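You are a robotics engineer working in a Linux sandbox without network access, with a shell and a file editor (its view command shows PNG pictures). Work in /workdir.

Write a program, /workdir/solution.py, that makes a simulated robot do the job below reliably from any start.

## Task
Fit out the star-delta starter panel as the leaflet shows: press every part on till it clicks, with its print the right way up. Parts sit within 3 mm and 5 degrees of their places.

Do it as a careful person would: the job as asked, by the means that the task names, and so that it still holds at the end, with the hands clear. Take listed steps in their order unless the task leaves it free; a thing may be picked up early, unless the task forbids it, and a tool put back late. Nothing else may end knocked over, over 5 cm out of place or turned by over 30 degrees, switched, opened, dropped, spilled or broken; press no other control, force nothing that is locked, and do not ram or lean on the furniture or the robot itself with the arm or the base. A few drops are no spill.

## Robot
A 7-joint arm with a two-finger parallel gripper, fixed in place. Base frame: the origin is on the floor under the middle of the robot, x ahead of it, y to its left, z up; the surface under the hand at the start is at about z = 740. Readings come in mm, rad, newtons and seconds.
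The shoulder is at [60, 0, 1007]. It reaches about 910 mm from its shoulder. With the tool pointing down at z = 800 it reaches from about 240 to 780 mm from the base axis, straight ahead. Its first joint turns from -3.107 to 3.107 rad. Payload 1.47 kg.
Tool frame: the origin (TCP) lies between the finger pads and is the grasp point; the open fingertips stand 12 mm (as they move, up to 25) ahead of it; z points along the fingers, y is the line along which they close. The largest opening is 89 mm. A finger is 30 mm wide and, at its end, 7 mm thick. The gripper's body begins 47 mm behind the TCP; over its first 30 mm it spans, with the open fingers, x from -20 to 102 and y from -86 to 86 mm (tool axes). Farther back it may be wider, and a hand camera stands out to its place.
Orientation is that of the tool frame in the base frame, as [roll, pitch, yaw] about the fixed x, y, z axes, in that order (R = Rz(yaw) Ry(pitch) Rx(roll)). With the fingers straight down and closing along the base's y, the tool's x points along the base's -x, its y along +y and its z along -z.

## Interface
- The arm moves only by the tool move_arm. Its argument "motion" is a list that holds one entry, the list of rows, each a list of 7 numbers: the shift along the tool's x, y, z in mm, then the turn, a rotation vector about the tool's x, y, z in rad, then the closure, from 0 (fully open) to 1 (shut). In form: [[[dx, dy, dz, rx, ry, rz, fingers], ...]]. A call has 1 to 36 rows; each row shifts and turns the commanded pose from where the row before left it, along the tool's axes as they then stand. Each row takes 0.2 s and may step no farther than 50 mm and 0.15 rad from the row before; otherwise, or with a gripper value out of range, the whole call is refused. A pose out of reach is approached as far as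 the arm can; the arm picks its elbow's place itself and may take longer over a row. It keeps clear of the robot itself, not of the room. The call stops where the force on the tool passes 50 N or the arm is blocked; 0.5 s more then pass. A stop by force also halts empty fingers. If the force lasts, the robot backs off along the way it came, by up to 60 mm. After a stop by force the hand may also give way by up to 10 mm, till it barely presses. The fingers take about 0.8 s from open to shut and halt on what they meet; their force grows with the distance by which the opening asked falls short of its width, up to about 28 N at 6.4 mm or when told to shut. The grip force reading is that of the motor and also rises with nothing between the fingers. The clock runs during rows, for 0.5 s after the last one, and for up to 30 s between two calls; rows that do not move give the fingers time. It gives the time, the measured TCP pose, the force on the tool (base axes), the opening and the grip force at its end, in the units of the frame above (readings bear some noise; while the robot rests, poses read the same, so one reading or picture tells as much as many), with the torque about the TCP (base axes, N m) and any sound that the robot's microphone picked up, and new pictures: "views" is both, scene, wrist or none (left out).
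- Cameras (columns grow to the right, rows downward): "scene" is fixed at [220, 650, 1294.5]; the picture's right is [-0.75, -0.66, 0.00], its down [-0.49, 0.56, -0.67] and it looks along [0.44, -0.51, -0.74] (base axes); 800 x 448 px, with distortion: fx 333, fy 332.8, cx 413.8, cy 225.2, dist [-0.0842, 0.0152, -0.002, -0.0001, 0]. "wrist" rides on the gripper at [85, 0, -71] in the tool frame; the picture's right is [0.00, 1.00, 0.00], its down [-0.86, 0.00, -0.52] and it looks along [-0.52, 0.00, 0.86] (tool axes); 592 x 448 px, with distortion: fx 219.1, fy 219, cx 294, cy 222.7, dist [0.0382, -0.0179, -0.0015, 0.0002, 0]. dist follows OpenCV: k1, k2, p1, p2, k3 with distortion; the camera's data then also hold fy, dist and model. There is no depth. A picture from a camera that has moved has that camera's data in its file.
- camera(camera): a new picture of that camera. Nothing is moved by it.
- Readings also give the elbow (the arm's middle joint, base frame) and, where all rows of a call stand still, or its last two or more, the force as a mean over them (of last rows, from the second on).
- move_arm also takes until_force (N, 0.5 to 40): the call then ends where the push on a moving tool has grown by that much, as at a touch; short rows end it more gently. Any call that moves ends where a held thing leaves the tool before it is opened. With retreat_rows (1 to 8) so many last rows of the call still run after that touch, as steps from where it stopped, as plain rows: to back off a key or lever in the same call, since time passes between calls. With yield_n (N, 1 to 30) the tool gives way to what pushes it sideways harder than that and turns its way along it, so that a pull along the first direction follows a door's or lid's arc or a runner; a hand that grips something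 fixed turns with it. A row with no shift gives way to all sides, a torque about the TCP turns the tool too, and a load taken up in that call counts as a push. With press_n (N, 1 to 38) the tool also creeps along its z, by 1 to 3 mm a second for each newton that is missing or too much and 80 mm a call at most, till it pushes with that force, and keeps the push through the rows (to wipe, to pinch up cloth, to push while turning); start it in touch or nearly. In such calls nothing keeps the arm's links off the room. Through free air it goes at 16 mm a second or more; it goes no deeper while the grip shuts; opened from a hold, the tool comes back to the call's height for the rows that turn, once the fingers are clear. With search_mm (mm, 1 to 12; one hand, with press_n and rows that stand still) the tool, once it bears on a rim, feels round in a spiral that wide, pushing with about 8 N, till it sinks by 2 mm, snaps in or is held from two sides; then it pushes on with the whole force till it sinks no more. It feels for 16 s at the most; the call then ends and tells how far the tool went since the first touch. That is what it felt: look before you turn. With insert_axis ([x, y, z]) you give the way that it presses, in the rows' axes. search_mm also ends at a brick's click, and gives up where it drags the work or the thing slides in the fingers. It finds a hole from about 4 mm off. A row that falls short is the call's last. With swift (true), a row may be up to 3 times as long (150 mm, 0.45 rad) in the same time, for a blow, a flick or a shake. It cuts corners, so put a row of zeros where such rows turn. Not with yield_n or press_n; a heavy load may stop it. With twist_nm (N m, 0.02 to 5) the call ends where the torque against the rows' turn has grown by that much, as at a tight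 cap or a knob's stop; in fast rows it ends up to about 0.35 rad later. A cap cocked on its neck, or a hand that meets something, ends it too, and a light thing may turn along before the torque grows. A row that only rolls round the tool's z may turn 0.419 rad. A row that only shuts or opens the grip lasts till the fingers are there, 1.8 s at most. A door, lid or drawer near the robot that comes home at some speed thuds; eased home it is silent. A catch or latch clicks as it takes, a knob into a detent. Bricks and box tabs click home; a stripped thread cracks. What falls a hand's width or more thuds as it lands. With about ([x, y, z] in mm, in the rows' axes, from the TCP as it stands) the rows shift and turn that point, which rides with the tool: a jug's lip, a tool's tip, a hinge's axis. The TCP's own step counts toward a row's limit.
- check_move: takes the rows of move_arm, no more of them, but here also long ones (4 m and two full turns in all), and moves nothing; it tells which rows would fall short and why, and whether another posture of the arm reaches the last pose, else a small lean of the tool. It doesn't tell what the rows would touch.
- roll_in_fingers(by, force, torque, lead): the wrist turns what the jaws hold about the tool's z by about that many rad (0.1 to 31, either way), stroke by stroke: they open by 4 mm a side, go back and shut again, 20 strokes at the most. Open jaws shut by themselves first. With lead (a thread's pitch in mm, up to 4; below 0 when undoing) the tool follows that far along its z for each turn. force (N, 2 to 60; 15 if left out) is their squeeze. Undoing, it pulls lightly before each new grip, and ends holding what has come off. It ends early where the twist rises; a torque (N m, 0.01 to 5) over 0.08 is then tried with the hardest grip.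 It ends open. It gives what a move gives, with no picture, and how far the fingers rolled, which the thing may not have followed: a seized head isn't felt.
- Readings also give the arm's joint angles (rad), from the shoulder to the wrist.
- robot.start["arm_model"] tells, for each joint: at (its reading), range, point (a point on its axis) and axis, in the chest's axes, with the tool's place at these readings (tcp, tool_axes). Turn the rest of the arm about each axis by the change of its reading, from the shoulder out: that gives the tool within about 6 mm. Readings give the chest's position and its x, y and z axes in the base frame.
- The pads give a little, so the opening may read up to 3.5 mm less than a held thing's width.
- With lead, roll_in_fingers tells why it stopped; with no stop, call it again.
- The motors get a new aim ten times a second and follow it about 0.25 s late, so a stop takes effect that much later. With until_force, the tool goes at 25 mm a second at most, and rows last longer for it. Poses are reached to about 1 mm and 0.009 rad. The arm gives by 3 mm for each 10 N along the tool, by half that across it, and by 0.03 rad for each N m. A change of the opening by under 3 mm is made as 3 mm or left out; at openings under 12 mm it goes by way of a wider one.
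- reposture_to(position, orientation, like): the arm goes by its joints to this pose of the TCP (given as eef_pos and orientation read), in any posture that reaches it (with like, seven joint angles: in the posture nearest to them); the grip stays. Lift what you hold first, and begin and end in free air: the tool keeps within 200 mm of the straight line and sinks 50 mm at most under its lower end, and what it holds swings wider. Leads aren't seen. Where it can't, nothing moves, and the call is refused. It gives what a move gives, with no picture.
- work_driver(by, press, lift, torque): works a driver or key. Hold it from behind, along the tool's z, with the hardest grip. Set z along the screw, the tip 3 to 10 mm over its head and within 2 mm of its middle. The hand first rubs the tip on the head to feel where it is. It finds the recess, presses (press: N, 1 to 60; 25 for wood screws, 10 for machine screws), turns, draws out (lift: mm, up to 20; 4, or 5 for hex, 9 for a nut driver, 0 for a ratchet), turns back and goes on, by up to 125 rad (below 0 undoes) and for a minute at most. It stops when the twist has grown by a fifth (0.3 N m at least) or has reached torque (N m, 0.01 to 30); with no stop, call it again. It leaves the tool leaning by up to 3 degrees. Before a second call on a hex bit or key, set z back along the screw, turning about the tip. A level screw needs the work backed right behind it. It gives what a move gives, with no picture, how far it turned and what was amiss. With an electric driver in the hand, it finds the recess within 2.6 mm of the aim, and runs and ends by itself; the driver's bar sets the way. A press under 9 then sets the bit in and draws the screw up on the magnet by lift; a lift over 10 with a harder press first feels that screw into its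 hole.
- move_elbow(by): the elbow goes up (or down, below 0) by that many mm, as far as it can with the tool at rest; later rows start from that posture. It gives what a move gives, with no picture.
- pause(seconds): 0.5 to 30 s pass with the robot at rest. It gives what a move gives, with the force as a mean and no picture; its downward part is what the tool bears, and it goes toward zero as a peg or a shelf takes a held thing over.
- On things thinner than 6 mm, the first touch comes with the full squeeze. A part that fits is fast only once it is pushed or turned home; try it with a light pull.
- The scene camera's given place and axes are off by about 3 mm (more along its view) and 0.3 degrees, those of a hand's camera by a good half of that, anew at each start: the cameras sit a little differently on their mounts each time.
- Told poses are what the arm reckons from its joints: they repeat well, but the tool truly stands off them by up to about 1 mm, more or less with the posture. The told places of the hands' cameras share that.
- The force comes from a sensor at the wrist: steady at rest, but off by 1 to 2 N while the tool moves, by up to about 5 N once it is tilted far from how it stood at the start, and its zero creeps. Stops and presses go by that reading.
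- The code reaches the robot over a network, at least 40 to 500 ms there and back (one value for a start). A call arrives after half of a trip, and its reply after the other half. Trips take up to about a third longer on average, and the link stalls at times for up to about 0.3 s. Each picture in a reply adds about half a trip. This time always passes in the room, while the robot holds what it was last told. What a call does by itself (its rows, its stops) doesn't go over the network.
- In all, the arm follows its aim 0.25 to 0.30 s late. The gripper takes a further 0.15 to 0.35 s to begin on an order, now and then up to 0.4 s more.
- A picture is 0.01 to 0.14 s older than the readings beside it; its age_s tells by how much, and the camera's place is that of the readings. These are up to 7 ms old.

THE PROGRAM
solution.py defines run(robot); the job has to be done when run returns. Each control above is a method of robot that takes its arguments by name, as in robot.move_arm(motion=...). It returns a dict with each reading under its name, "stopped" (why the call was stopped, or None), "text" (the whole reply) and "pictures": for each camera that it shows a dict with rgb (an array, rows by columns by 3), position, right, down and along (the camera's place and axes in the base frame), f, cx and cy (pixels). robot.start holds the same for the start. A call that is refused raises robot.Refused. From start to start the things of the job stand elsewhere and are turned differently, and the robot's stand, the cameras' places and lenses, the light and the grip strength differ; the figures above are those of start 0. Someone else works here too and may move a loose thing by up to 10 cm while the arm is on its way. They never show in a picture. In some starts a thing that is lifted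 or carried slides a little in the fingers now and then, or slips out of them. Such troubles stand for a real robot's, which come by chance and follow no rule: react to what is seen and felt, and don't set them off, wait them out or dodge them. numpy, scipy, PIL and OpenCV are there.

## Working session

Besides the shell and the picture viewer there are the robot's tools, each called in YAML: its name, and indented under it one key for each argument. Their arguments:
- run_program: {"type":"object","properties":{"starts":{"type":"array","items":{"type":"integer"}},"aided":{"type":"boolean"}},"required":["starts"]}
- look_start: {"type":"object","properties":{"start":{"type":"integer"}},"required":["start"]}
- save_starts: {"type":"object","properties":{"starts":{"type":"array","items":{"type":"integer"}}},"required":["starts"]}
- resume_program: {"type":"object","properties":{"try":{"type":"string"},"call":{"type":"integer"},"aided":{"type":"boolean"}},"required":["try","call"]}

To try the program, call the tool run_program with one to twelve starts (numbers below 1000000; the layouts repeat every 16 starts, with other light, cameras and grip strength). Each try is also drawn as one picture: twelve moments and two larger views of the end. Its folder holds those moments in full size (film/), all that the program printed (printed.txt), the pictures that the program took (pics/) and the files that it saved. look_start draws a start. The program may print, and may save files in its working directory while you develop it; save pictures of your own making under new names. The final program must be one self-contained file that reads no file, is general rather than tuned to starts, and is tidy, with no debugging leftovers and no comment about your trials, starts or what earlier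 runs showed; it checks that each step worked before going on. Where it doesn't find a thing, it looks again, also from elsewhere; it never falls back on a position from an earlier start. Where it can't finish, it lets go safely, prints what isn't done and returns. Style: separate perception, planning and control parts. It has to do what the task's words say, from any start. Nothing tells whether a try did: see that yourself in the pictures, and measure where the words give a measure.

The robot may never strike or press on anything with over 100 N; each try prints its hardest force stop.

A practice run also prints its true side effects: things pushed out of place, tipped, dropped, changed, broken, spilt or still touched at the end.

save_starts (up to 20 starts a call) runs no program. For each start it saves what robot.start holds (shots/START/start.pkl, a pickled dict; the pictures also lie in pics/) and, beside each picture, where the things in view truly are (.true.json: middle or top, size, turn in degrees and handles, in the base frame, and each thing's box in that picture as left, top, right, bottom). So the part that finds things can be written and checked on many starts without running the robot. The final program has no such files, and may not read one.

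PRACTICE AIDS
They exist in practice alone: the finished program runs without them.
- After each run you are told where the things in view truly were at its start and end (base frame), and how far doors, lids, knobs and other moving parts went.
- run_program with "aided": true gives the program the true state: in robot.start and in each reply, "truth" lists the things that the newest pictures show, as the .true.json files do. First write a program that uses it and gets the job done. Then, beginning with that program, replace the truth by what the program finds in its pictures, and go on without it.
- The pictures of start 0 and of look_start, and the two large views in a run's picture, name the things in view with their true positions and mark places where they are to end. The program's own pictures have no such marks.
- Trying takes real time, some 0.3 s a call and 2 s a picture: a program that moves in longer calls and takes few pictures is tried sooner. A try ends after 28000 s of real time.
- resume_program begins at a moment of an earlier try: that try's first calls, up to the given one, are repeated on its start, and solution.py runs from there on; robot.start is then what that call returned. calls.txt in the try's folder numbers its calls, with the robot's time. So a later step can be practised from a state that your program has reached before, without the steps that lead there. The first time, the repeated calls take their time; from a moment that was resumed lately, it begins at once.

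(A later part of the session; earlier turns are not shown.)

```bash
cd /workdir && wc -l src/*.py && cat dev/build.sh && cat dev/tail.py
```

```text
   142 src/00_head.py
   139 src/10_shapes.py
    80 src/12_models.py
    29 src/13_lettering.py
    32 src/14_hand.py
   128 src/16_parts.py
   176 src/20_view.py
   222 src/22_match.py
   156 src/24_scene.py
   103 src/25_fallen.py
    17 src/26_print.py
    56 src/27_slide.py
   169 src/28_state.py
    58 src/40_chain.py
    98 src/42_room.py
   101 src/44_grasps.py
   365 src/46_planner.py
    27 src/48_lookouts.py
   110 src/60_arm.py
   438 src/70_fitter.py
  2646 total
#!/bin/sh
# build.sh -> dev build (with logging tail); build.sh final -> clean file
cd /workdir
if [ "$1" = final ]; then cat src/*.py > solution.py; else cat src/*.py dev/tail.py > solution.py; fi
python -c "import ast;ast.parse(open('/workdir/solution.py').read())"; wc -l solution.py


# ---------------- DEV TAIL (logging only) ----------------
import pickle as _pk, time as _tm, traceback as _tb, builtins as _bi, os as _os
np.set_printoptions(precision=2,suppress=True,linewidth=200)
class _G: f=None; n=0; t=0; ev=[]; T0=0
def _log(*a): _bi.print(f'#{_G.n} {_G.t:.0f}s',*a,file=_G.f,flush=True)
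def print(*a):
    _log('PRINT',*a)
    if str(a[0]).startswith(('All','Not')): _bi.print(*a)
def _six(T): return np.r_[T[:3,3],np.degrees(turn_vector(T))]
class _Rob:
    def __init__(s,r):
        s.r=r; s.start=r.start; s.Refused=r.Refused; s.out=open('replies.pkl','wb'); _pk.dump(('start',{},r.start),s.out)
    def __getattr__(s,name):
        def call(**k):
            try: r=getattr(s.r,name)(**k)
            except s.r.Refused as e: _log('REFUSED',name,e); _pk.dump((name,k,str(e)),s.out); s.out.flush(); raise
            _G.n+=1; _G.t=r.get('time_s',_G.t); q=dict(r); q['n']=_G.n; q['pictures']={c:{a:b for a,b in p.items() if a!='rgb'} for c,p in r.get('pictures',{}).items()}
            _pk.dump((name,k,q),s.out); s.out.flush()
            keys=('truth','stops so far','time_s','eef_pos','orientation','ft_force','mean force','moment','finger_gap','grasp_force','joint angles','elbow','chest','joints allow','picture','wrist','scene')
            ex=[l[:110] for l in r['text'].split('\n') if l and not l.startswith(keys)]
            _log('   ',name[:4],len(k.get('motion',[[]])[0]),{a:b for a,b in k.items() if a in('until_force','press_n','search_mm')} or '',r.get('eef_pos'),'F',r.get('ft_force'),'g',r.get('finger_gap'),*ex)
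            return r
        return call
def _wrap(cls,name,before=None,after=None):
    f=getattr(cls,name)
    def g(s,*a,**k):
        b=before(s,*a,**k) if before else None; r=f(s,*a,**k)
        if after: after(s,b,r,*a,**k)
        return r
    setattr(cls,name,g)
_tilt=lambda T:int(round(np.degrees(np.arccos(np.clip(-T[2,2],-1,1)))))
def _ev(*a): _pk.dump((_G.n,*a),_G.evf); _G.evf.flush()
_wrap(Fitter,'hover',lambda s,h:_log('TAKE',h.part.name,'MOUNT' if h.mounts else f'up{h.up}','w',h.width,'axis',np.abs(h.frame[:3,1]).argmax(),'tilt',_tilt(h.part.pose@h.frame),'at',h.part.middle.round()),lambda s,b,r,h:r or _log('REPLAN'))
_wrap(Fitter,'set_down',lambda s,*a:_log('SETDOWN',s.hold.part.name,*a))
_wrap(Fitter,'insert',lambda s:_log('INSERT',s.hold.part.name))
_wrap(Fitter,'press_top',lambda s,*a:_log('PRESSTOP'))
_wrap(Fitter,'start_afresh',lambda s,*a:_log('AFRESH'))
_wrap(Fitter,'look_round',lambda s,p:_log('ROUND',p.round()))
_wrap(Fitter,'survey',lambda s,r:_log('SURVEY',r))
_wrap(Fitter,'fasten',lambda s,*a:s.hold.part.in_seat and s.height_over(a[0])<10 and _log('INSEAT',s.arm.clicks))
_wrap(Part,'forget',lambda s:_log('FORGET',s.name))
_ff=find_fallen
def find_fallen(shape,point,known,views):
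    T,q=_ff(shape,point,known,views); p=[p for p in _G.fit.scene.parts if p.shape is shape][0]; c=carry(T,shape.middle)
    _log('FALLEN',p.name,'%.2f'%q,c.round(),T[2,:3].round(2),'panel',carry(inverse(_G.fit.scene.panel.pose),c).round(),len(views)); _ev('fallen',_G.fit.scene.parts.index(p),T,q,point,len(views)); return T,q
def _init(s,*a): _G.fit=s
_wrap(Fitter,'__init__',_init)
_ins=Fitter.insert
class _D: on=False; done=set(); rng=None
def _insert(s):
    h=s.hold; p=h.part; r=_D.rng
    if _D.on and p not in _D.done:
        _D.done.add(p); u=r.random()
        if u<0.75:
            T=p.place@h.frame; H=max(s.planner.headroom(h,T),27)
            if u<0.1: s.bring_over(T); s.lower(raised(T,r.uniform(14,H)),6); nxt=[s.arm.aim]; where='low'
            else:
                sp=s.planner.airspace(h,()); ro=s.planner.low_route(s.arm.joints,raised(T,H),sp) or s.planner.route(s.arm.joints,raised(T,H),sp)
                if ro is None: return _ins(s)
                poses=ro[0]; k=int(len(poses)*r.random()**0.6); k=min(k,len(poses)-1)
                if k: s.go(poses[:k],rest=0)
                nxt=poses[k:k+2]; where='%d/%d'%(k,len(poses))
            _log('DROP',p.name,where,carry(inverse(s.scene.panel.pose),(s.arm.aim@inverse(h.frame))[:3,3]).round())
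            s.arm.opening=min(h.width+8,89); s.arm.move(nxt,step=24,rest=2); s.arm.opening=0; s.arm.move([],rest=5); s.check_hold()
    return _ins(s)
Fitter.insert=_insert
_wrap(Arm,'nudge',None,lambda s,b,r,*a:_P.rows.append('N'))
class _P: rows=[]; tool=None
def _pb(s,part,tool,*a): _P.rows=['touch %.1f'%s.height_over(tool)]; _P.tool=tool
_wrap(Arm,'press',None,lambda s,b,r,f,**k:_P.rows.append('%s%d:%.1f'%('S' if 'search_mm' in k else '',f,s.tool[2,3]-_P.tool[2,3])))
_wrap(Fitter,'press_home',_pb,lambda s,b,r,part,tool,*a,**k:(_log('PRESSED',s.hold.part.name if s.hold else 'top',r,*_P.rows,'off',(inverse(s.scene.panel.pose)[:3,:3]@(s.arm.tool-tool)[:3,3]).round(1),np.degrees(inverse(s.scene.panel.pose)[:3,:3]@turn_vector(s.arm.tool@inverse(tool))).round(1)),_ev('pressed',r,tool,s.arm.tool)))
_wrap(Fitter,'take_stock',None,lambda s,b,r:(_log('STOCK mount',_six(s.scene.mount),'panel',_six(s.scene.panel.pose),'lost',[p.name for p in s.scene.lost]),_ev('stock',s.scene.mount,s.scene.panel.pose,[p.pose for p in s.scene.parts],[s.scene.bench.shape.size,s.scene.bench.pose,s.scene.leaflet[0].pose])))
_wrap(Scene,'find_lost',lambda s,v:list(s.lost),lambda s,b,r,v:(len(b)<9 and _log('FIND',[(p.name,None if p.pose is None else (p.middle.round().tolist(),p.pose[2,:3].round(1).tolist())) for p in b]),_ev('find',[(p.pose,p.mounted) for p in s.parts],[p in b for p in s.parts],len(v))))
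class _F: last=None; rows=[]
_fw=fit_widely
def fit_widely(*a):
    r=_fw(*a); _F.last=r; return r
def _rfb(s,view,part,**k): _F.last=None; return part.pose
def _rf(s,T,r,view,p,**k):
    _ev('refit',s.parts.index(p),T,_F.last,r)
    if _F.last is None: _F.rows.append((p,p.name+' hidden',0)); return
    d=displacement(p.shape,T,_F.last[0]); _F.rows.append((p,'%s q%.2f d%.1f%s'%(p.name,_F.last[1],d,(' RIVAL' if displacement(p.shape,r,_F.last[0])>6 else '') if r is not None else ' BAD'),r is None or d>5))
_wrap(Scene,'refit',_rfb,_rf)
def _rv(s,b,r,view,target):
    _log('REVIEW',*[t+(' GONE' if p.pose is None else '')+';' for p,t,odd in _F.rows if odd or p is target]); _F.rows=[]; _ev('review',[(p.pose,p.mounted) for p in s.parts])
_wrap(Scene,'review',lambda s,v,p:_F.rows.clear(),_rv)
_wrap(Hold,'settle',lambda s,*a:s.frame,lambda s,b,r,*a:(_log('GRIP',_F.rows[-1][1],'err',_six(inverse(b)@s.frame)[[0,2,4]].round(1)),_ev('grip',s.part.name,s.frame)))
_wrap(Landmarks,'follow',None,lambda s,b,r,view,tol:r is not None and (_log('SLID',_six(r)[[0,2,4]].round(1),len(s.points)),_ev('slid',r)))
_wrap(Scene,'place_as_seen',None,lambda s,b,r,view,part:(_log('HOST',_six(inverse(part.place)@r)),_ev('host',s.parts.index(part),r)))
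_wrap(Scene,'read_print',lambda s,v,p:(p.print_votes,p.pose),lambda s,b,r,v,p:p.lettering and (_log('INK',p.name,'%.2f'%((-1 if r else 1)*p.print_votes-b[0]),'FLIP' if r else ''),_ev('ink',s.parts.index(p),b[1])))
_wrap(Planner,'swing',None,lambda s,b,r,joints,*a:_log('SWING',r[0],None if r[1] is None else r[1]-joints))
_run=run
def run(robot):
    _G.f=open('log.txt','w'); _G.evf=open('events.pkl','wb'); _G.T0=_tm.time(); _D.on='truth' in robot.start; _D.rng=np.random.default_rng(int(_tm.time()*1e3)%99991)
    try: _run(_Rob(robot))
    except Exception: _log(_tb.format_exc()); _bi.print(_tb.format_exc()[-600:])
    _log('END real %.0f cpu %.0f'%(_tm.time()-_G.T0,_tm.process_time()))
```

```bash
cd /workdir && awk 'length>120{print FILENAME": "FNR": "length}' src/*.py; cat src/00_head.py src/10_shapes.py src/12_models.py src/13_lettering.py src/14_hand.py
```

```text
src/27_slide.py: 42: 121
src/46_planner.py: 262: 122
src/46_planner.py: 308: 121
"""Fits out the star-delta starter panel.

The hand camera surveys the bench. Box models of the panel and the parts are
matched to the pictures. Parts that lie over are stood up, and each part is
then pressed into its seat in the order of the leaflet's steps.

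Units are mm, rad and N. Poses are 4 x 4 matrices in the base frame. A part's
own frame has x along the rail, y up its print and z out of the panel, with
the origin in the middle of its underside.
"""
import contextlib
import itertools
from dataclasses import dataclass
from functools import cache, cached_property

import cv2
import numpy as np
from PIL import Image, ImageDraw, ImageFont
from scipy import ndimage
from scipy.optimize import linear_sum_assignment
from scipy.spatial import ConvexHull
from scipy.spatial.transform import Rotation

cv2.setNumThreads(1)

BENCH_Z = 740.0
SHOULDER = np.array([60.0, 0.0, 1007.0])
X, Y, Z = np.eye(3)


# ======================================================================
# Geometry
# ======================================================================

def pose(rotation=None, position=(0.0, 0.0, 0.0)):
    out = np.eye(4)
    if rotation is not None:
        out[:3, :3] = rotation
    out[:3, 3] = position
    return out


def shift(x=0.0, y=0.0, z=0.0):
    return pose(None, (x, y, z))


def raised(frames, height):
    out = frames.copy()
    out[..., 2, 3] += height
    return out


def backed(tools, height):
    """Tool poses so much higher, on the way that keeps the open fingers beside what lies between them."""
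    closing = tools[..., :3, 1]
    way = Z - closing[..., 2:] * closing
    out = tools.copy()
    out[..., :3, 3] += height * way / np.maximum(way[..., 2:], 0.5)
    return out


def turn(vector):
    """The pose that turns by a rotation vector."""
    return pose(cv2.Rodrigues(np.asarray(vector, float))[0])


HALF_TURN = turn(Z * np.pi)


def inverse(frame):
    rotation = frame[:3, :3].T
    return pose(rotation, -rotation @ frame[:3, 3])


def carry(frame, points):
    return points @ frame[:3, :3].T + frame[:3, 3]


def turn_vector(rotation):
    return Rotation.from_matrix(rotation[:3, :3]).as_rotvec()


def turn_angle(first, second):
    cosine = (np.sum(first[:3, :3] * second[:3, :3]) - 1) / 2
    return float(np.arccos(np.clip(cosine, -1, 1)))


def facing_up(direction):
    """The shortest turn that brings a direction upward."""
    return Rotation.align_vectors([Z], [direction])[0].as_matrix()


def turned_about(frame, point, vector):
    """The frame turned by a rotation vector about a point, both in its parent's axes."""
    return shift(*point) @ turn(vector) @ shift(*-np.asarray(point)) @ frame


def blend(first, second, share):
    """The pose part of the way from first to second, straight and by the shortest turn."""
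    out = first @ turn(share * turn_vector(first[:3, :3].T @ second[:3, :3]))
    out[:3, 3] = first[:3, 3] + share * (second[:3, 3] - first[:3, 3])
    return out


def between(first, second, step, angle):
    """Evenly spaced poses after first, up to second."""
    distance = np.linalg.norm(second[:3, 3] - first[:3, 3])
    count = max(1, int(np.ceil(max(distance / step, turn_angle(first, second) / angle))))
    return [blend(first, second, k / count) for k in range(1, count + 1)]


def unit(vectors):
    return vectors / np.maximum(np.linalg.norm(vectors, axis=-1, keepdims=True), 1e-9)


def bearing_of(points):
    """The direction, seen from above, in which points lie from the arm's shoulder."""
    return np.arctan2(points[..., 1] - SHOULDER[1], points[..., 0] - SHOULDER[0])


def radius_of(points):
    return np.linalg.norm(points[..., :2] - SHOULDER[:2], axis=-1)


def pointing_down(position, heading, tilt=0.0):
    """The tool pose with the camera's side toward a heading, and the fingers tilted that way."""
    return shift(*position) @ turn(Z * heading) @ turn(-Y * tilt) @ turn(X * np.pi)


def wrapped(angle):
    return (angle + np.pi) % (2 * np.pi) - np.pi


def spaced(low, high, step):
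    """The middles of equal cells, about step wide, from low to high."""
    count = max(1, int(round((high - low) / step)))
    return low + (np.arange(count) + 0.5) * (high - low) / count


def mesh(*axes):
    return np.stack(np.meshgrid(*axes, indexing="ij"), -1).reshape(-1, len(axes))


# ======================================================================
# Shapes: everything on the bench is a set of painted boxes
# ======================================================================

MAT, GREEN, RED, ORANGE, YELLOW, BLUE, BLACK, SLATE, GREY, WHITE, CREAM, MIXED = range(12)
PRINT_THICKNESS = 0.1


def box(paint, xs, ys, zs, bevel=1.0):
    """A box. Each span is (low, high), or a size about zero. A flat span makes it a print."""
    spans = [(-s / 2, s / 2) if np.isscalar(s) else s for s in (xs, ys, zs)]
    low, high = np.array(spans, float).T
    return low, high, paint, np.broadcast_to(bevel, 3)


def about(middle, size):
    return middle - size / 2, middle + size / 2


def both_sides(paint, xs, ys, zs, bevel=1.0, axis=1):
    """A box and its mirror image along an axis."""
    low, high, paint, bevel = box(paint, xs, ys, zs, bevel)
    other_low, other_high = low.copy(), high.copy()
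    other_low[axis], other_high[axis] = -high[axis], -low[axis]
    return [(low, high, paint, bevel), (other_low, other_high, paint, bevel)]


class Shape:
    """Boxes, with samples of their edges and faces for matching against pictures."""

    def __init__(self, boxes, edge_step=2.0, face_count=300):
        self.low, self.high, self.paint, self.bevel = (np.array(c) for c in zip(*boxes))
        self.flat = (self.high - self.low).min(1) == 0
        self.solid_low, self.solid_high = self.low[~self.flat], self.high[~self.flat]
        self.boxes = np.stack([self.solid_low, self.solid_high], 1)
        self.least, self.most = self.solid_low.min(0), self.solid_high.max(0)
        self.middle, self.size = (self.least + self.most) / 2, self.most - self.least
        self.radius = float(np.linalg.norm(self.size)) / 2
        self.corners = np.concatenate([mesh(*zip(low, high)) for low, high
                                       in zip(self.solid_low, self.solid_high)])
        self._sample_edges(edge_step)
        self._sample_faces(np.sqrt(2 * self.size @ np.roll(self.size, 1) / face_count))

    @cached_property
    def volumes(self):
        return (self.solid_high - self.solid_low).prod(1)

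    @cached_property
    def centroid(self):
        return self.volumes @ self.boxes.mean(1) / self.volumes.sum()

    @cached_property
    def rests(self):
        """The turns in which it can rest on a level top, but for those a half turn about its z away."""
        hull = ConvexHull(self.corners)
        heights = -(hull.equations @ np.r_[self.centroid, 1])
        normals = [-Z]
        for normal, height in zip(hull.equations[:, :3], heights):
            foot = np.r_[self.centroid + (height - 0.01) * normal, 1]
            stable = (hull.equations @ foot).max() < 0
            if stable and normal[:2].min() > -0.01 and (np.array(normals) @ normal).max() < 0.995:
                normals.append(normal)
        return [facing_up(-normal) for normal in normals]

    def columns(self, axis, step):
        """A grid of lines along an axis: a point on each, and where it enters and leaves the solid."""
        spans = [spaced(low, high, step) for low, high in zip(self.least, self.most)]
        spans[axis] = [0.0]
        points = mesh(*spans)
        within = (points[:, None] > self.solid_low) & (points[:, None] < self.solid_high)
        within = np.delete(within, axis, 2).all(2)
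        enter = np.where(within, self.solid_low[:, axis], np.inf).min(1)
        leave = np.where(within, self.solid_high[:, axis], -np.inf).max(1)
        hit = within.any(1)
        return points[hit], enter[hit], leave[hit]

    def distance(self, points):
        """Distance of points from the solid; below zero inside it."""
        points = points[:, None]
        excess = np.maximum(self.solid_low - points, points - self.solid_high)
        outside = np.sqrt((np.maximum(excess, 0) ** 2).sum(2))
        return (outside + np.minimum(excess.max(2), 0)).min(1)

    def hides(self, points, eye):
        """Whether the solid lies between each point and the eye."""
        way = eye - points
        way = np.where(np.abs(way) < 1e-6, 1e-6, way)[:, None]
        near = (self.solid_low - points[:, None]) / way
        far = (self.solid_high - points[:, None]) / way
        enter, leave = np.minimum(near, far).max(2), np.maximum(near, far).min(2)
        return ((enter < leave) & (leave > 0) & (enter < 1)).any(1)

    def _sample_edges(self, step):
        """Edge points with the normals of their two faces; a print's own normal comes first."""
        rows = []
        for index, (low, high) in enumerate(zip(self.low, self.high)):
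            for along, first, second in itertools.permutations(range(3)):
                if self.flat[index] and low[first] != high[first]:
                    continue
                if not self.flat[index] and first > second or high[along] - low[along] < 4:
                    continue
                inset = 0.8 + self.bevel[index, [first, second]].max()
                places = spaced(low[along] + inset, high[along] - inset, step)
                for side1, side2 in itertools.product((-1, 1), repeat=2):
                    points = np.zeros((len(places), 3))
                    points[:, along] = places
                    points[:, first] = (high if side1 > 0 else low)[first]
                    points[:, second] = (high if side2 > 0 else low)[second]
                    one, two = side1 * np.eye(3)[first], side2 * np.eye(3)[second]
                    bare = self.distance(points + 0.4 * one - 0.8 * two) > 0
                    if not self.flat[index]:
                        bare &= self.distance(points + 0.4 * two - 0.8 * one) > 0
                    rows += [(p, one, two, self.bevel[index, along], index) for p in points[bare]]
        (self.edge_point, self.edge_first, self.edge_second,
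         self.edge_bevel, self.edge_box) = (np.array(c) for c in zip(*rows))

    def _sample_faces(self, step):
        """Points on the outer surface, with normal, area and paint."""
        parts = []
        for index in np.flatnonzero(~self.flat):
            low, high = self.low[index], self.high[index]
            for axis, side in itertools.product(range(3), (-1, 1)):
                spans = [spaced(a, b, step) for a, b in zip(low, high)]
                spans[axis] = [(high if side > 0 else low)[axis]]
                points = mesh(*spans)
                normal = side * np.eye(3)[axis]
                area = np.prod(np.delete(high - low, axis)) / len(points)
                points = points[self.distance(points + 0.3 * normal) > 0]
                paint = np.full(len(points), self.paint[index])
                for other in np.flatnonzero(self.flat):
                    covered = ((points > self.low[other] - PRINT_THICKNESS)
                               & (points < self.high[other] + PRINT_THICKNESS)).all(1)
                    paint[covered] = self.paint[other]
                parts.append((points, np.tile(normal, (len(points), 1)),
                              np.full(len(points), area), paint))
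        (self.face_point, self.face_normal,
         self.face_area, self.face_paint) = (np.concatenate(c) for c in zip(*parts))



FOOT_HEIGHT = 5.5
RAIL_WIDTH = 35.0
RAIL_TOP = 12.8
PLATE_TOP = 4.8
FAR_RAIL, NEAR_RAIL = 62.0, -62.0

# The middles and widths of the slots between the panel's dividers.
SLOTS = {FAR_RAIL: [(-112.8, 54), (-61, 18), (-12, 40), (38, 12), (56, 16), (76, 16), (96, 16),
                    (116, 16), (134, 12)],
         NEAR_RAIL: [(-117.3, 55), (-51.3, 45), (9.6, 45), (70.6, 45), (130.2, 30)]}
TERMINAL_PAINTS = {"yellow": YELLOW, "green": GREEN, "red": RED, "blue": BLUE}


def rail_body(paint, width, length, height):
    """The body of a part, with the two feet that straddle the rail."""
    return [box(paint, width, length, (FOOT_HEIGHT, height)),
            *both_sides(paint, width, (18, length / 2), (0, FOOT_HEIGHT), 0.3)]


def terminal_shape(paint):
    return Shape([*rail_body(paint, 15.7, 58, 34), box(paint, 15.7, 40, (34, 54)),
                  box(WHITE, 12, 8, (54, 54))])


def end_stop_shape():
    return Shape([*rail_body(GREY, 11.7, 52, 20), box(GREY, 11.7, 36, (20, 42))])


def breaker_shape(width):
    return Shape([*rail_body(WHITE, width, 80, 47), box(WHITE, width, 45, (47, 69)),
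                  box(BLUE, width - 4, (-13.6, -6.1), (69, 75.8)),
                  box(BLACK, width - 9, (-6.1, 3), (69, 69))])


def contactor_shape(width, nose_paint, *extras):
    return Shape([*rail_body(BLACK, width, 75, 54), box(nose_paint, width, 42, (54, 80)),
                  *both_sides(WHITE, (width / 2, width / 2), 50, (16, 44), axis=0), *extras])


def overload_shape():
    return Shape([*rail_body(SLATE, 45, 70, 45), box(SLATE, 45, 40, (45, 69)),
                  box(WHITE, 38, (-17.2, -9.1), (69, 69)), box(BLUE, (8.7, 16.4), (7, 14), (69, 69)),
                  box(RED, (8.7, 16.4), (-4.5, 3), (69, 69))])


def base_shape(paint, width):
    return Shape([*rail_body(paint, width, 58, 20), box(paint, width, 36, (20, 28.5)),
                  box(WHITE, width - 9, (-17.8, -13), (28.5, 28.5))])


def timer_shape():
    return Shape([box(BLACK, 27, 20, (0, 7.5)), box(CREAM, 39.7, 48, (7.5, 60), 2),
                  box(WHITE, 19, 19, (60, 66), (1, 1, 4)), box(BLACK, 36, 44, (60, 60))])


def relay_shape():
    return Shape([box(BLACK, 21.6, 16.4, (0, 7.3)), box(BLACK, 28, 22, (7.3, 12)),
                  box(ORANGE, 28, 22, (12, 42.2)), box(WHITE, 22.4, 13, (42.2, 42.2))])


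def auxiliary_shape():
    return Shape([box(WHITE, 44, 40, (0, 26)), box(BLACK, 44, 15.6, (26, 31.8), 0.5)])


def panel_shape():
    boxes = [box(CREAM, 330, 250, (0, PLATE_TOP), 0.3), box(GREY, 294.5, 23.7, (PLATE_TOP, 35.2), 0.3)]
    for y, slots in SLOTS.items():
        across = about(y, RAIL_WIDTH - 0.3)
        boxes.append(box(SLATE, 310, across, (PLATE_TOP, RAIL_TOP), 0))
        sides = [middle + side * (width / 2 + 0.6) for middle, width in slots for side in (-1, 1)]
        sides = [sides[0] - 7, *sides, sides[-1] + 7]
        for left, right in zip(sides[::2], sides[1::2]):
            slope = min(2.8, (right - left) / 2 - 0.4)
            boxes += [box(ORANGE, (left, right), across, (RAIL_TOP, 17), 0),
                      box(ORANGE, (left + slope, right - slope), across, (17, 21.2), 0)]
    boxes += [box(paint, about(x, 14.4), (98.3, 120.1), (PLATE_TOP, PLATE_TOP), 0)
              for (x, _), paint in zip(SLOTS[FAR_RAIL][4:], TERMINAL_PAINTS.values())]
    return Shape(boxes, edge_step=4, face_count=1500)


class Lettering:
    """The print on a part's top, as tones at points that lie the same after a half turn.

    Each line is (text, width, y span, 1 for light or -1 for dark). With no text it is a plain bar.
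    """

    STEP = 0.4

    def __init__(self, height, *lines):
        half = np.max([(width / 2, np.abs(span).max()) for _, width, span, _ in lines], 0) + 0.8
        xs, ys = (spaced(-size, size, self.STEP) for size in half)
        tones, used = np.zeros((len(xs), len(ys))), np.zeros((len(xs), len(ys)), bool)
        for text, width, (low, high), tone in lines:
            across, up = np.abs(xs) < width / 2, (ys > low) & (ys < high)
            tones[np.ix_(across, up)] = tone * self._ink(text, across.sum(), up.sum())[::-1].T
            used[np.ix_(np.abs(xs) < width / 2 + 0.8, (ys > low - 0.8) & (ys < high + 0.8))] = True
        used |= used[::-1, ::-1]
        self.points = mesh(xs, ys, (height,))[used.ravel()]
        self.tones = ndimage.gaussian_filter(tones, 1.2)[used]

    @staticmethod
    def _ink(text, columns, rows):
        if not text:
            return np.ones((rows, columns))
        sheet = Image.new("L", (40 * len(text), 70))
        ImageDraw.Draw(sheet).text((5, 5), text, 255, ImageFont.load_default(40), stroke_width=1)
        return np.asarray(sheet.crop(sheet.getbbox()).resize((columns, rows), Image.BOX)) / 255


FULL_OPENING = 89.0
PAD_HALF_WIDTH = 16.0
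PAD_LENGTH = 41.0
# The hand's body and its camera, as spans along the tool's x, y and z.
HAND_BODY = [((-23, 23), (-50, 50), (-90, -46)), ((-38, 38), (-50, 50), (-190, -90)),
             ((-61, -37), (-18, 18), (-122, -81)), ((66, 103), (-22, 22), (-80, -62)),
             ((66, 114), (-22, 22), (-103, -74)), ((30, 85), (-10, 10), (-140, -95))]


def tip_reach(opening):
    """How far the fingertips stand ahead of the TCP: they swing on 55 mm links."""
    return float(np.sqrt(55.0 ** 2 - (opening / 2 - 9) ** 2)) - 30.0


def finger_spans(opening):
    """The boxes of both fingers and their links, as spans along the tool's x, y and z."""
    inner, tip = opening / 2, tip_reach(opening)
    corner = [np.interp(opening, (0, 36, 89), ends) for ends in ((52, 69, 86), (-40, -49, -70))]
    link = np.linspace((inner + 19, tip - 46), corner, 4)
    finger = [((-PAD_HALF_WIDTH, PAD_HALF_WIDTH), (inner, inner + 6.5), (tip - PAD_LENGTH, tip)),
              ((-9, 9), (inner + 6.5, inner + 12.5), (tip - 48, tip - 12)),
              ((-15, 15), (inner + 3, inner + 19), (tip - 56, tip - 40)),
              *[((-9, 9), (inner + 3, y), (corner[1] - 20, z)) for (_, z), (y, _) in itertools.pairwise(link)]]
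    return finger + [(xs, (-ys[1], -ys[0]), zs) for xs, ys, zs in finger]


@cache
def hand_boxes(opening):
    """The whole hand, as the low and high corners of boxes in the tool frame."""
    return np.array(finger_spans(opening) + HAND_BODY, float).transpose(0, 2, 1)
```

```bash
cd /workdir && cat src/70_fitter.py
```

```text
# ======================================================================
# Control: the job
# ======================================================================

MOVES_PER_PART = 20
LOW_HOVER = 18.0
BLOCKED_HEIGHT = 12.0
# The forces of pressing, each with the height over its seat to which a plug has sunk by then unless it is jammed.
PRESSES = ((8, 6.8), (14, 6.2), (21, 5.3), (28, 5.3), (34, 5.3), (38, 5.3), (44, 5.3))
CLIP_STROKE, PLUG_STROKE = 3.2, PRESSES[-1][1]


class Fitter:
    def __init__(self, robot):
        self.arm = Arm(robot)
        self.scene = Scene()
        self.planner = Planner(Chain(robot.start), self.scene)
        self.hold = None
        self.mishaps = 0
        self.rounds = itertools.count()

    @contextlib.contextmanager
    def trying(self):
        """Notes a mishap, or a computation that came to nothing, and goes on."""
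        try:
            yield
        except (Mishap, ValueError, IndexError) as mishap:
            print(f"A step is given up: {mishap}.")
            self.mishaps += 1

    # ---- looking

    def look(self):
        picture = self.arm.picture()
        return self.scene.view(picture, self.arm.tool, self.arm.gap)

    def look_from(self, tools):
        views = []
        for tool in tools:
            with contextlib.suppress(Mishap):
                self.travel(tool)
                views.append(self.look())
        return views

    def survey(self, round_index):
        """Pictures of the whole bench."""
        self.arm.opening = FULL_OPENING
        views = self.look_from(survey_poses(round_index, 1 if self.arm.tool[1, 3] > 0 else -1))
        if self.scene.leaflet:
            self.scene.follow_leaflet(views)
        return views

    def take_stock(self):
        """Finds the panel and the parts. Tells whether the panel was found."""
        for round_index in range(3):
            views = self.survey(round_index)
            if self.scene.find_fixtures(views):
                close = self.look_from(panel_lookouts(self.scene.panel, 170))
                self.scene.calibrate(views_of(self.scene.panel.pose[:3, 3], views) + close, views + close)
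                self.scene.find_lost(views + close)
                if self.scene.lost:
                    self.scene.find_lost(self.survey(round_index + 1) + views + close)
                return True
        return False

    def look_round(self, point):
        """Looks at a place from all sides, for parts that have come to lie there or have been knocked away."""
        self.arm.opening = FULL_OPENING
        tools = [self.planner.vantage(tool) for tool in lookouts(point, next(self.rounds))]
        views = self.look_from([tool for tool in tools if tool is not None][::1 if self.arm.joints[6] > 0 else -1])
        if views:
            self.scene.find_near(point, views)

    def search(self, wanted):
        """Looks for lost parts where they were last seen, and for the wanted one all over the bench."""
        for part in self.scene.lost:
            if part.pose is None and part.last_seen is not None:
                point, part.last_seen = part.last_seen, None
                self.look_round(point)
        for round_index in (1, 2, 0):
            if wanted.pose is None:
                views = self.survey(round_index)
                self.scene.find_lost(views)
                for point in self.scene.odd_places(views):
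                    if wanted.pose is None:
                        self.look_round(point)

    def start_afresh(self):
        """Finds all loose parts anew."""
        views = self.survey(next(self.rounds))
        for part in self.scene.loose:
            part.forget()
        self.scene.find_lost(views)

    # ---- moving

    def go(self, goals, **options):
        """A move of the arm, after which a held part has to be still there."""
        arrived = self.arm.move(goals, **options)
        self.check_hold()
        return arrived

    def travel(self, goal):
        """Brings the tool to a pose through free air, and takes a picture there."""
        arm, planner = self.arm, self.planner
        space = planner.airspace(self.hold, (arm.opening, round(arm.gap)))
        route = self.hold and planner.low_route(arm.joints, goal, space) or planner.route(arm.joints, goal, space)
        if route is None:
            raise Mishap("there is no free way")
        poses, joints = route
        arrived = self.go(poses, rest=2, picture=True)
        if arm.reply["stopped"]:
            self.rise(30)
            raise Mishap("the arm was stopped")
        if not arrived or np.abs(arm.joints - joints).max() > 0.5:
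            lift, joints = planner.swing(arm.joints, goal, space)
            if joints is not None:
                self.rise(lift)
                if arm.swing(raised(goal, lift), joints) or arrived:
                    self.check_hold()
                    arrived = self.go([goal], rest=2, picture=True)
        if not arrived:
            raise Mishap("a pose is out of reach")

    def rise(self, height):
        if height > 0:
            self.go([raised(self.arm.aim, height)], step=30)

    def lift(self):
        """Raises the held part till it is free for travel."""
        self.rise(self.planner.headroom(self.hold, self.arm.aim))

    def bring_over(self, tool):
        """Carries the held part to just above where a tool pose would have it. Gives that height."""
        height = max(self.planner.headroom(self.hold, tool), 1.5 * LOW_HOVER)
        self.travel(raised(tool, height))
        return height

    def height_over(self, tool):
        return self.arm.tool[2, 3] - tool[2, 3]

    def lower(self, goal, force, step=5.0, picture=False):
        """Goes gently to a pose, till the tool meets a force. Gives the height by which it stayed above the pose."""
        self.go([goal], step=step, rest=1, picture=picture, until_force=force)
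        return self.height_over(goal)

    def check_hold(self):
        """Notes when the held part has left the fingers, or when they have come to hold it elsewhere."""
        arm, hold = self.arm, self.hold
        if hold is None or abs(arm.gap - hold.width) < 3:
            return
        arm.move([], rest=4)
        if arm.gap > 5:
            hold.width, hold.mounts = round(arm.gap), False
            hold.opening = min(hold.width + 2 * FINGER_PLAY, FULL_OPENING)
            return
        self.hold = None
        hold.part.pose = arm.tool @ inverse(hold.frame)
        hold.part.forget()
        self.rise(BENCH_Z + 170 - arm.tool[2, 3])
        raise Mishap(f"the {hold.part.name} slipped out")

    def let_go(self):
        hold, self.hold = self.hold, None
        self.arm.set_opening(hold.opening)

    # ---- taking a part

    def pick(self, part):
        """Grips the part, or one that is in its way."""
        hold = self.planner.next_hold(part)
        if hold is None:
            part.forget()
            raise Mishap(f"there is no way to take the {part.name}")
        if self.hover(hold):
            self.grip(hold)

    def hover(self, hold):
        """Looks at a part from above the planned hold. Tells whether that plan still stands."""
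        part, scene = hold.part, self.scene
        planned, lost = part.pose @ hold.frame, len(scene.lost)
        self.arm.opening = hold.opening
        with self.planner.shunning(planned):
            self.travel(backed(planned, HOVER))
        view = self.look()
        scene.review(view, part)
        if len(scene.lost) > lost:
            raise Mishap("a part is no longer where it was")
        if hold.mounts and part.lettering:
            if scene.read_print(view, part):
                return False
            if part.print_votes < CLEAR_PRINT and not self.planner.is_shunned(planned[None]).any():
                self.planner.shun(planned)
                return False
        return displacement(part.shape, part.pose, planned @ inverse(hold.frame)) < 12 \
            and self.planner.is_clear(hold, part.pose)

    def grip(self, hold):
        """Comes down on a part, shuts the fingers, and checks how it sits in them."""
        arm, part = self.arm, hold.part
        tool = part.pose @ hold.frame
        arm.move([backed(tool, HOVER - 10)])
        if self.lower(tool, 8) < 2.5:
            arm.set_opening(0, picture=True)
            if abs(arm.gap - hold.width) < (3 if hold.square else 0.3 * hold.width):
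                if self.confirm_grip(hold) or self.planner.is_shunned(tool[None]).any():
                    self.hold = hold
                    return
            arm.set_opening(hold.opening)
        self.planner.shun(tool)
        arm.move([backed(tool, HOVER)], step=30)
        raise Mishap(f"the fingers missed the {part.name}")

    def confirm_grip(self, hold):
        """Notes how the part sits in the shut fingers. Tells whether the picture shows it there."""
        view, part = self.look(), hold.part
        frame = self.scene.refit(view, part)
        if frame is not None and displacement(part.shape, part.pose, frame) > SAME_PLACE:
            part.pose = frame
        hold.settle(view.tool, self.arm.gap)
        part.pose = view.tool @ inverse(hold.frame)
        hold.landmarks = Landmarks(view, part, self.scene.obstacles(without=part))
        return frame is not None

    def inspect_hold(self):
        """Takes a picture, and follows any slide of the part in the fingers."""
        view, hold = self.look(), self.hold
        view.expect(self.scene.obstacles(without=hold.part))
        slide = hold.landmarks.follow(view, 1.2 if hold.mounts else 2.5)
        if slide is not None:
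            hold.frame = hold.frame @ inverse(slide)
        hold.part.pose = view.tool @ inverse(hold.frame)
        return view

    # ---- putting it down

    def set_down(self, insist=False):
        """Puts the held part on a free spot of the bench."""
        hold = self.hold
        self.inspect_hold()
        place = self.planner.place_for(hold)
        if place is None:
            raise Mishap(f"there is no room for the {hold.part.name}")
        planned = place @ hold.frame
        with self.planner.shunning(planned):
            height = self.bring_over(planned)
            self.inspect_hold()
            tool = place @ hold.frame
            if turn_angle(tool, planned) > 0.08 or not self.planner.is_clear(hold, place):
                if not insist and not np.allclose(tool, planned):
                    return
            self.go([raised(tool, height)])
            if self.lower(raised(tool, 10), 5) > 3 and not insist:
                self.lift()
                raise Mishap(f"something is under the {hold.part.name}")
        self.lower(raised(tool, -12), 2.5, 1.5)
        hold.part.pose = resting(hold.part.shape, place[:3, :3], carry(place, hold.part.shape.middle))
        self.let_go()
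        self.rise(HOVER)

    def free_hand(self):
        """Lets go of a held part: on a free spot, or else gently on what is below it."""
        for insist in (False, False, True):
            with self.trying():
                if self.hold:
                    self.set_down(insist)
        with self.trying():
            if self.hold:
                self.lower(raised(self.arm.aim, BENCH_Z - self.arm.aim[2, 3]), 4)
                self.hold.part.forget()
                self.let_go()
                self.rise(HOVER)

    # ---- mounting it

    def line_up(self):
        """Looks at the held part and its seat together. Gives the tool's pose at the seat, if the hold will do."""
        view, hold = self.inspect_hold(), self.hold
        if self.scene.read_print(view, hold.part):
            hold.frame, hold.mounts = HALF_TURN @ hold.frame, False
        if hold.mounts and hold.for_mounting and self.planner.is_clear(hold, hold.part.place):
            return self.scene.place_as_seen(view, hold.part) @ hold.frame
        return None

    def insert(self):
        """Brings the held part to its seat and presses it on. If that fails, it is still in the hand."""
        hold, part = self.hold, self.hold.part
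        with self.planner.shunning(part.place @ hold.frame):
            height = self.bring_over(part.place @ hold.frame)
        tool = self.line_up()
        if tool is not None:
            self.go([raised(tool, height - 3)])
        for jam_force in (21, 28, 28):
            if tool is None:
                break
            self.lower(raised(tool, LOW_HOVER), 6, picture=True)
            tool = self.line_up()
            if tool is None:
                break
            self.arm.clicks = 0
            if self.height_over(tool) < LOW_HOVER + 5:
                self.go([raised(tool, max(LOW_HOVER - 4, self.height_over(tool) - 4))], step=8, rest=1)
            if self.fasten(tool, jam_force):
                return
            self.go([raised(self.arm.aim, LOW_HOVER)], step=6)
        self.lift()

    def fasten(self, tool, jam_force):
        """Lowers the held part into its seat and presses it home. Tells whether it did, and then lets go.

        tool is the pose that ends at the seat. A part that fell into its seat may have clicked already.
        """
        part, heard = self.hold.part, self.arm.clicks > 0
        self.lower(raised(tool, -6), 4, 2.5)
        if self.height_over(tool) > BLOCKED_HEIGHT:
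            self.lift()
            for other in self.scene.lost:
                other.last_seen = part.place[:3, 3]
            raise Mishap(f"something lies on the seat of the {part.name}")
        clicked = self.press_home(part, tool, jam_force) or heard and self.height_over(tool) < CLIP_STROKE
        if not clicked and not (part.plugged and self.height_over(tool) < PLUG_STROKE):
            return False
        self.let_go()
        part.pose = part.place
        part.mounted = clicked or self.press_top(part, tool)
        self.arm.clicks = 0
        self.rise(HOVER + 15)
        if not part.mounted:
            part.forget()
            raise Mishap(f"the {part.name} did not click")
        part.berth = 0.3
        return True

    def press_home(self, part, tool, jam_force):
        """Presses ever harder, giving way to the sides, and tells whether it clicked.

        tool is the pose that ends at the seat. A part that is jammed feels round for its way in,
        and gets jam_force at most.
        """
        arm, clicks, searched = self.arm, self.arm.clicks, False
        for force, plug_stroke in PRESSES:
            stroke = plug_stroke if part.plugged else CLIP_STROKE
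            arm.press(force, yield_n=1 if force < 10 else 2)
            if self.hold and arm.clicks == clicks and self.height_over(tool) > stroke and not searched:
                arm.press(10, search_mm=4)
                searched = True
            height = self.height_over(tool)
            slipping = self.hold and part.plugged and height < -2
            if arm.clicks > clicks or slipping or height > stroke and force >= jam_force:
                break
            self.straighten(tool, part.place[:3, 3])
        arm.ease_off()
        if arm.clicks > clicks:
            return True
        self.check_hold()
        return False

    def straighten(self, tool, pivot):
        """Takes out the lean that the tool has got against a pose, by a turn about a point."""
        lean = np.cross(self.arm.tool[:3, 2], tool[:3, 2])
        if np.linalg.norm(lean) > 0.012:
            self.arm.nudge(turned_about(self.arm.aim, pivot, lean))

    def press_top(self, part, grip):
        """Presses a plug-in part that stands in its socket with the fingertips, on the rim of its top."""
        gap = part.width - 18
        tool = part.place @ pointing_down((0, 0, part.rim_height + tip_reach(gap)),
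                                          np.pi * (grip[:3, 0] @ part.place[:3, 0] < 0))
        self.rise(12 - self.height_over(tool))
        self.arm.opening = gap
        self.go([raised(tool, 12)], rest=5)
        self.lower(raised(tool, -3), 4, 2.5)
        return self.press_home(part, tool, 28)

    # ---- the steps

    def advance(self, part):
        """Takes one part up: to mount it, or to put it down where it serves the given part better."""
        self.pick(part)
        hold = self.hold
        if hold is None or hold.mounts and part.in_seat and self.fasten(part.place @ hold.frame, 21):
            return
        self.lift()
        if hold.mounts:
            self.insert()

    def mount(self, part):
        """Works on a part till it is mounted, or can't be found, or has had its share of tries."""
        self.mishaps = 0
        for _ in range(MOVES_PER_PART):
            if part.mounted:
                break
            with self.trying():
                if self.mishaps >= 4:
                    self.mishaps = 0
                    self.start_afresh()
                self.search(part)
                if part.pose is None:
                    break
                self.advance(part)
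            self.free_hand()

    def fetch_cornered_parts(self):
        """Moves the parts that the hand could not get at once the panel is full."""
        for part in self.scene.parts:
            for _ in range(3):
                with self.trying():
                    self.search(part)
                    if part.pose is None or not self.planner.would_be_cut_off(part):
                        break
                    hold = self.planner.hold_to_move(part, part.middle)
                    if hold and self.hover(hold):
                        self.grip(hold)
                        self.lift()
                self.free_hand()

    def fit_out(self):
        """Does the job step by step, as far as it can, and gives what is left undone."""
        if not self.take_stock():
            return ["the panel was not found"]
        self.fetch_cornered_parts()
        for _, step in itertools.groupby(self.scene.parts, lambda part: part.step):
            parts = list(step)
            for part in parts + parts:
                self.mount(part)
            if not all(part.mounted for part in parts):
                break
        self.arm.opening = FULL_OPENING
        faults = self.scene.faults(self.look_from(panel_lookouts(self.scene.panel, 230)))
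        return [f"the {part.name} {faults.get(part, 'is not mounted')}"
                for part in self.scene.parts if part in faults or not part.mounted]


def run(robot):
    undone = Fitter(robot).fit_out()
    print(f"Not done: {'; '.join(undone)}." if undone else "All parts are mounted.")
```

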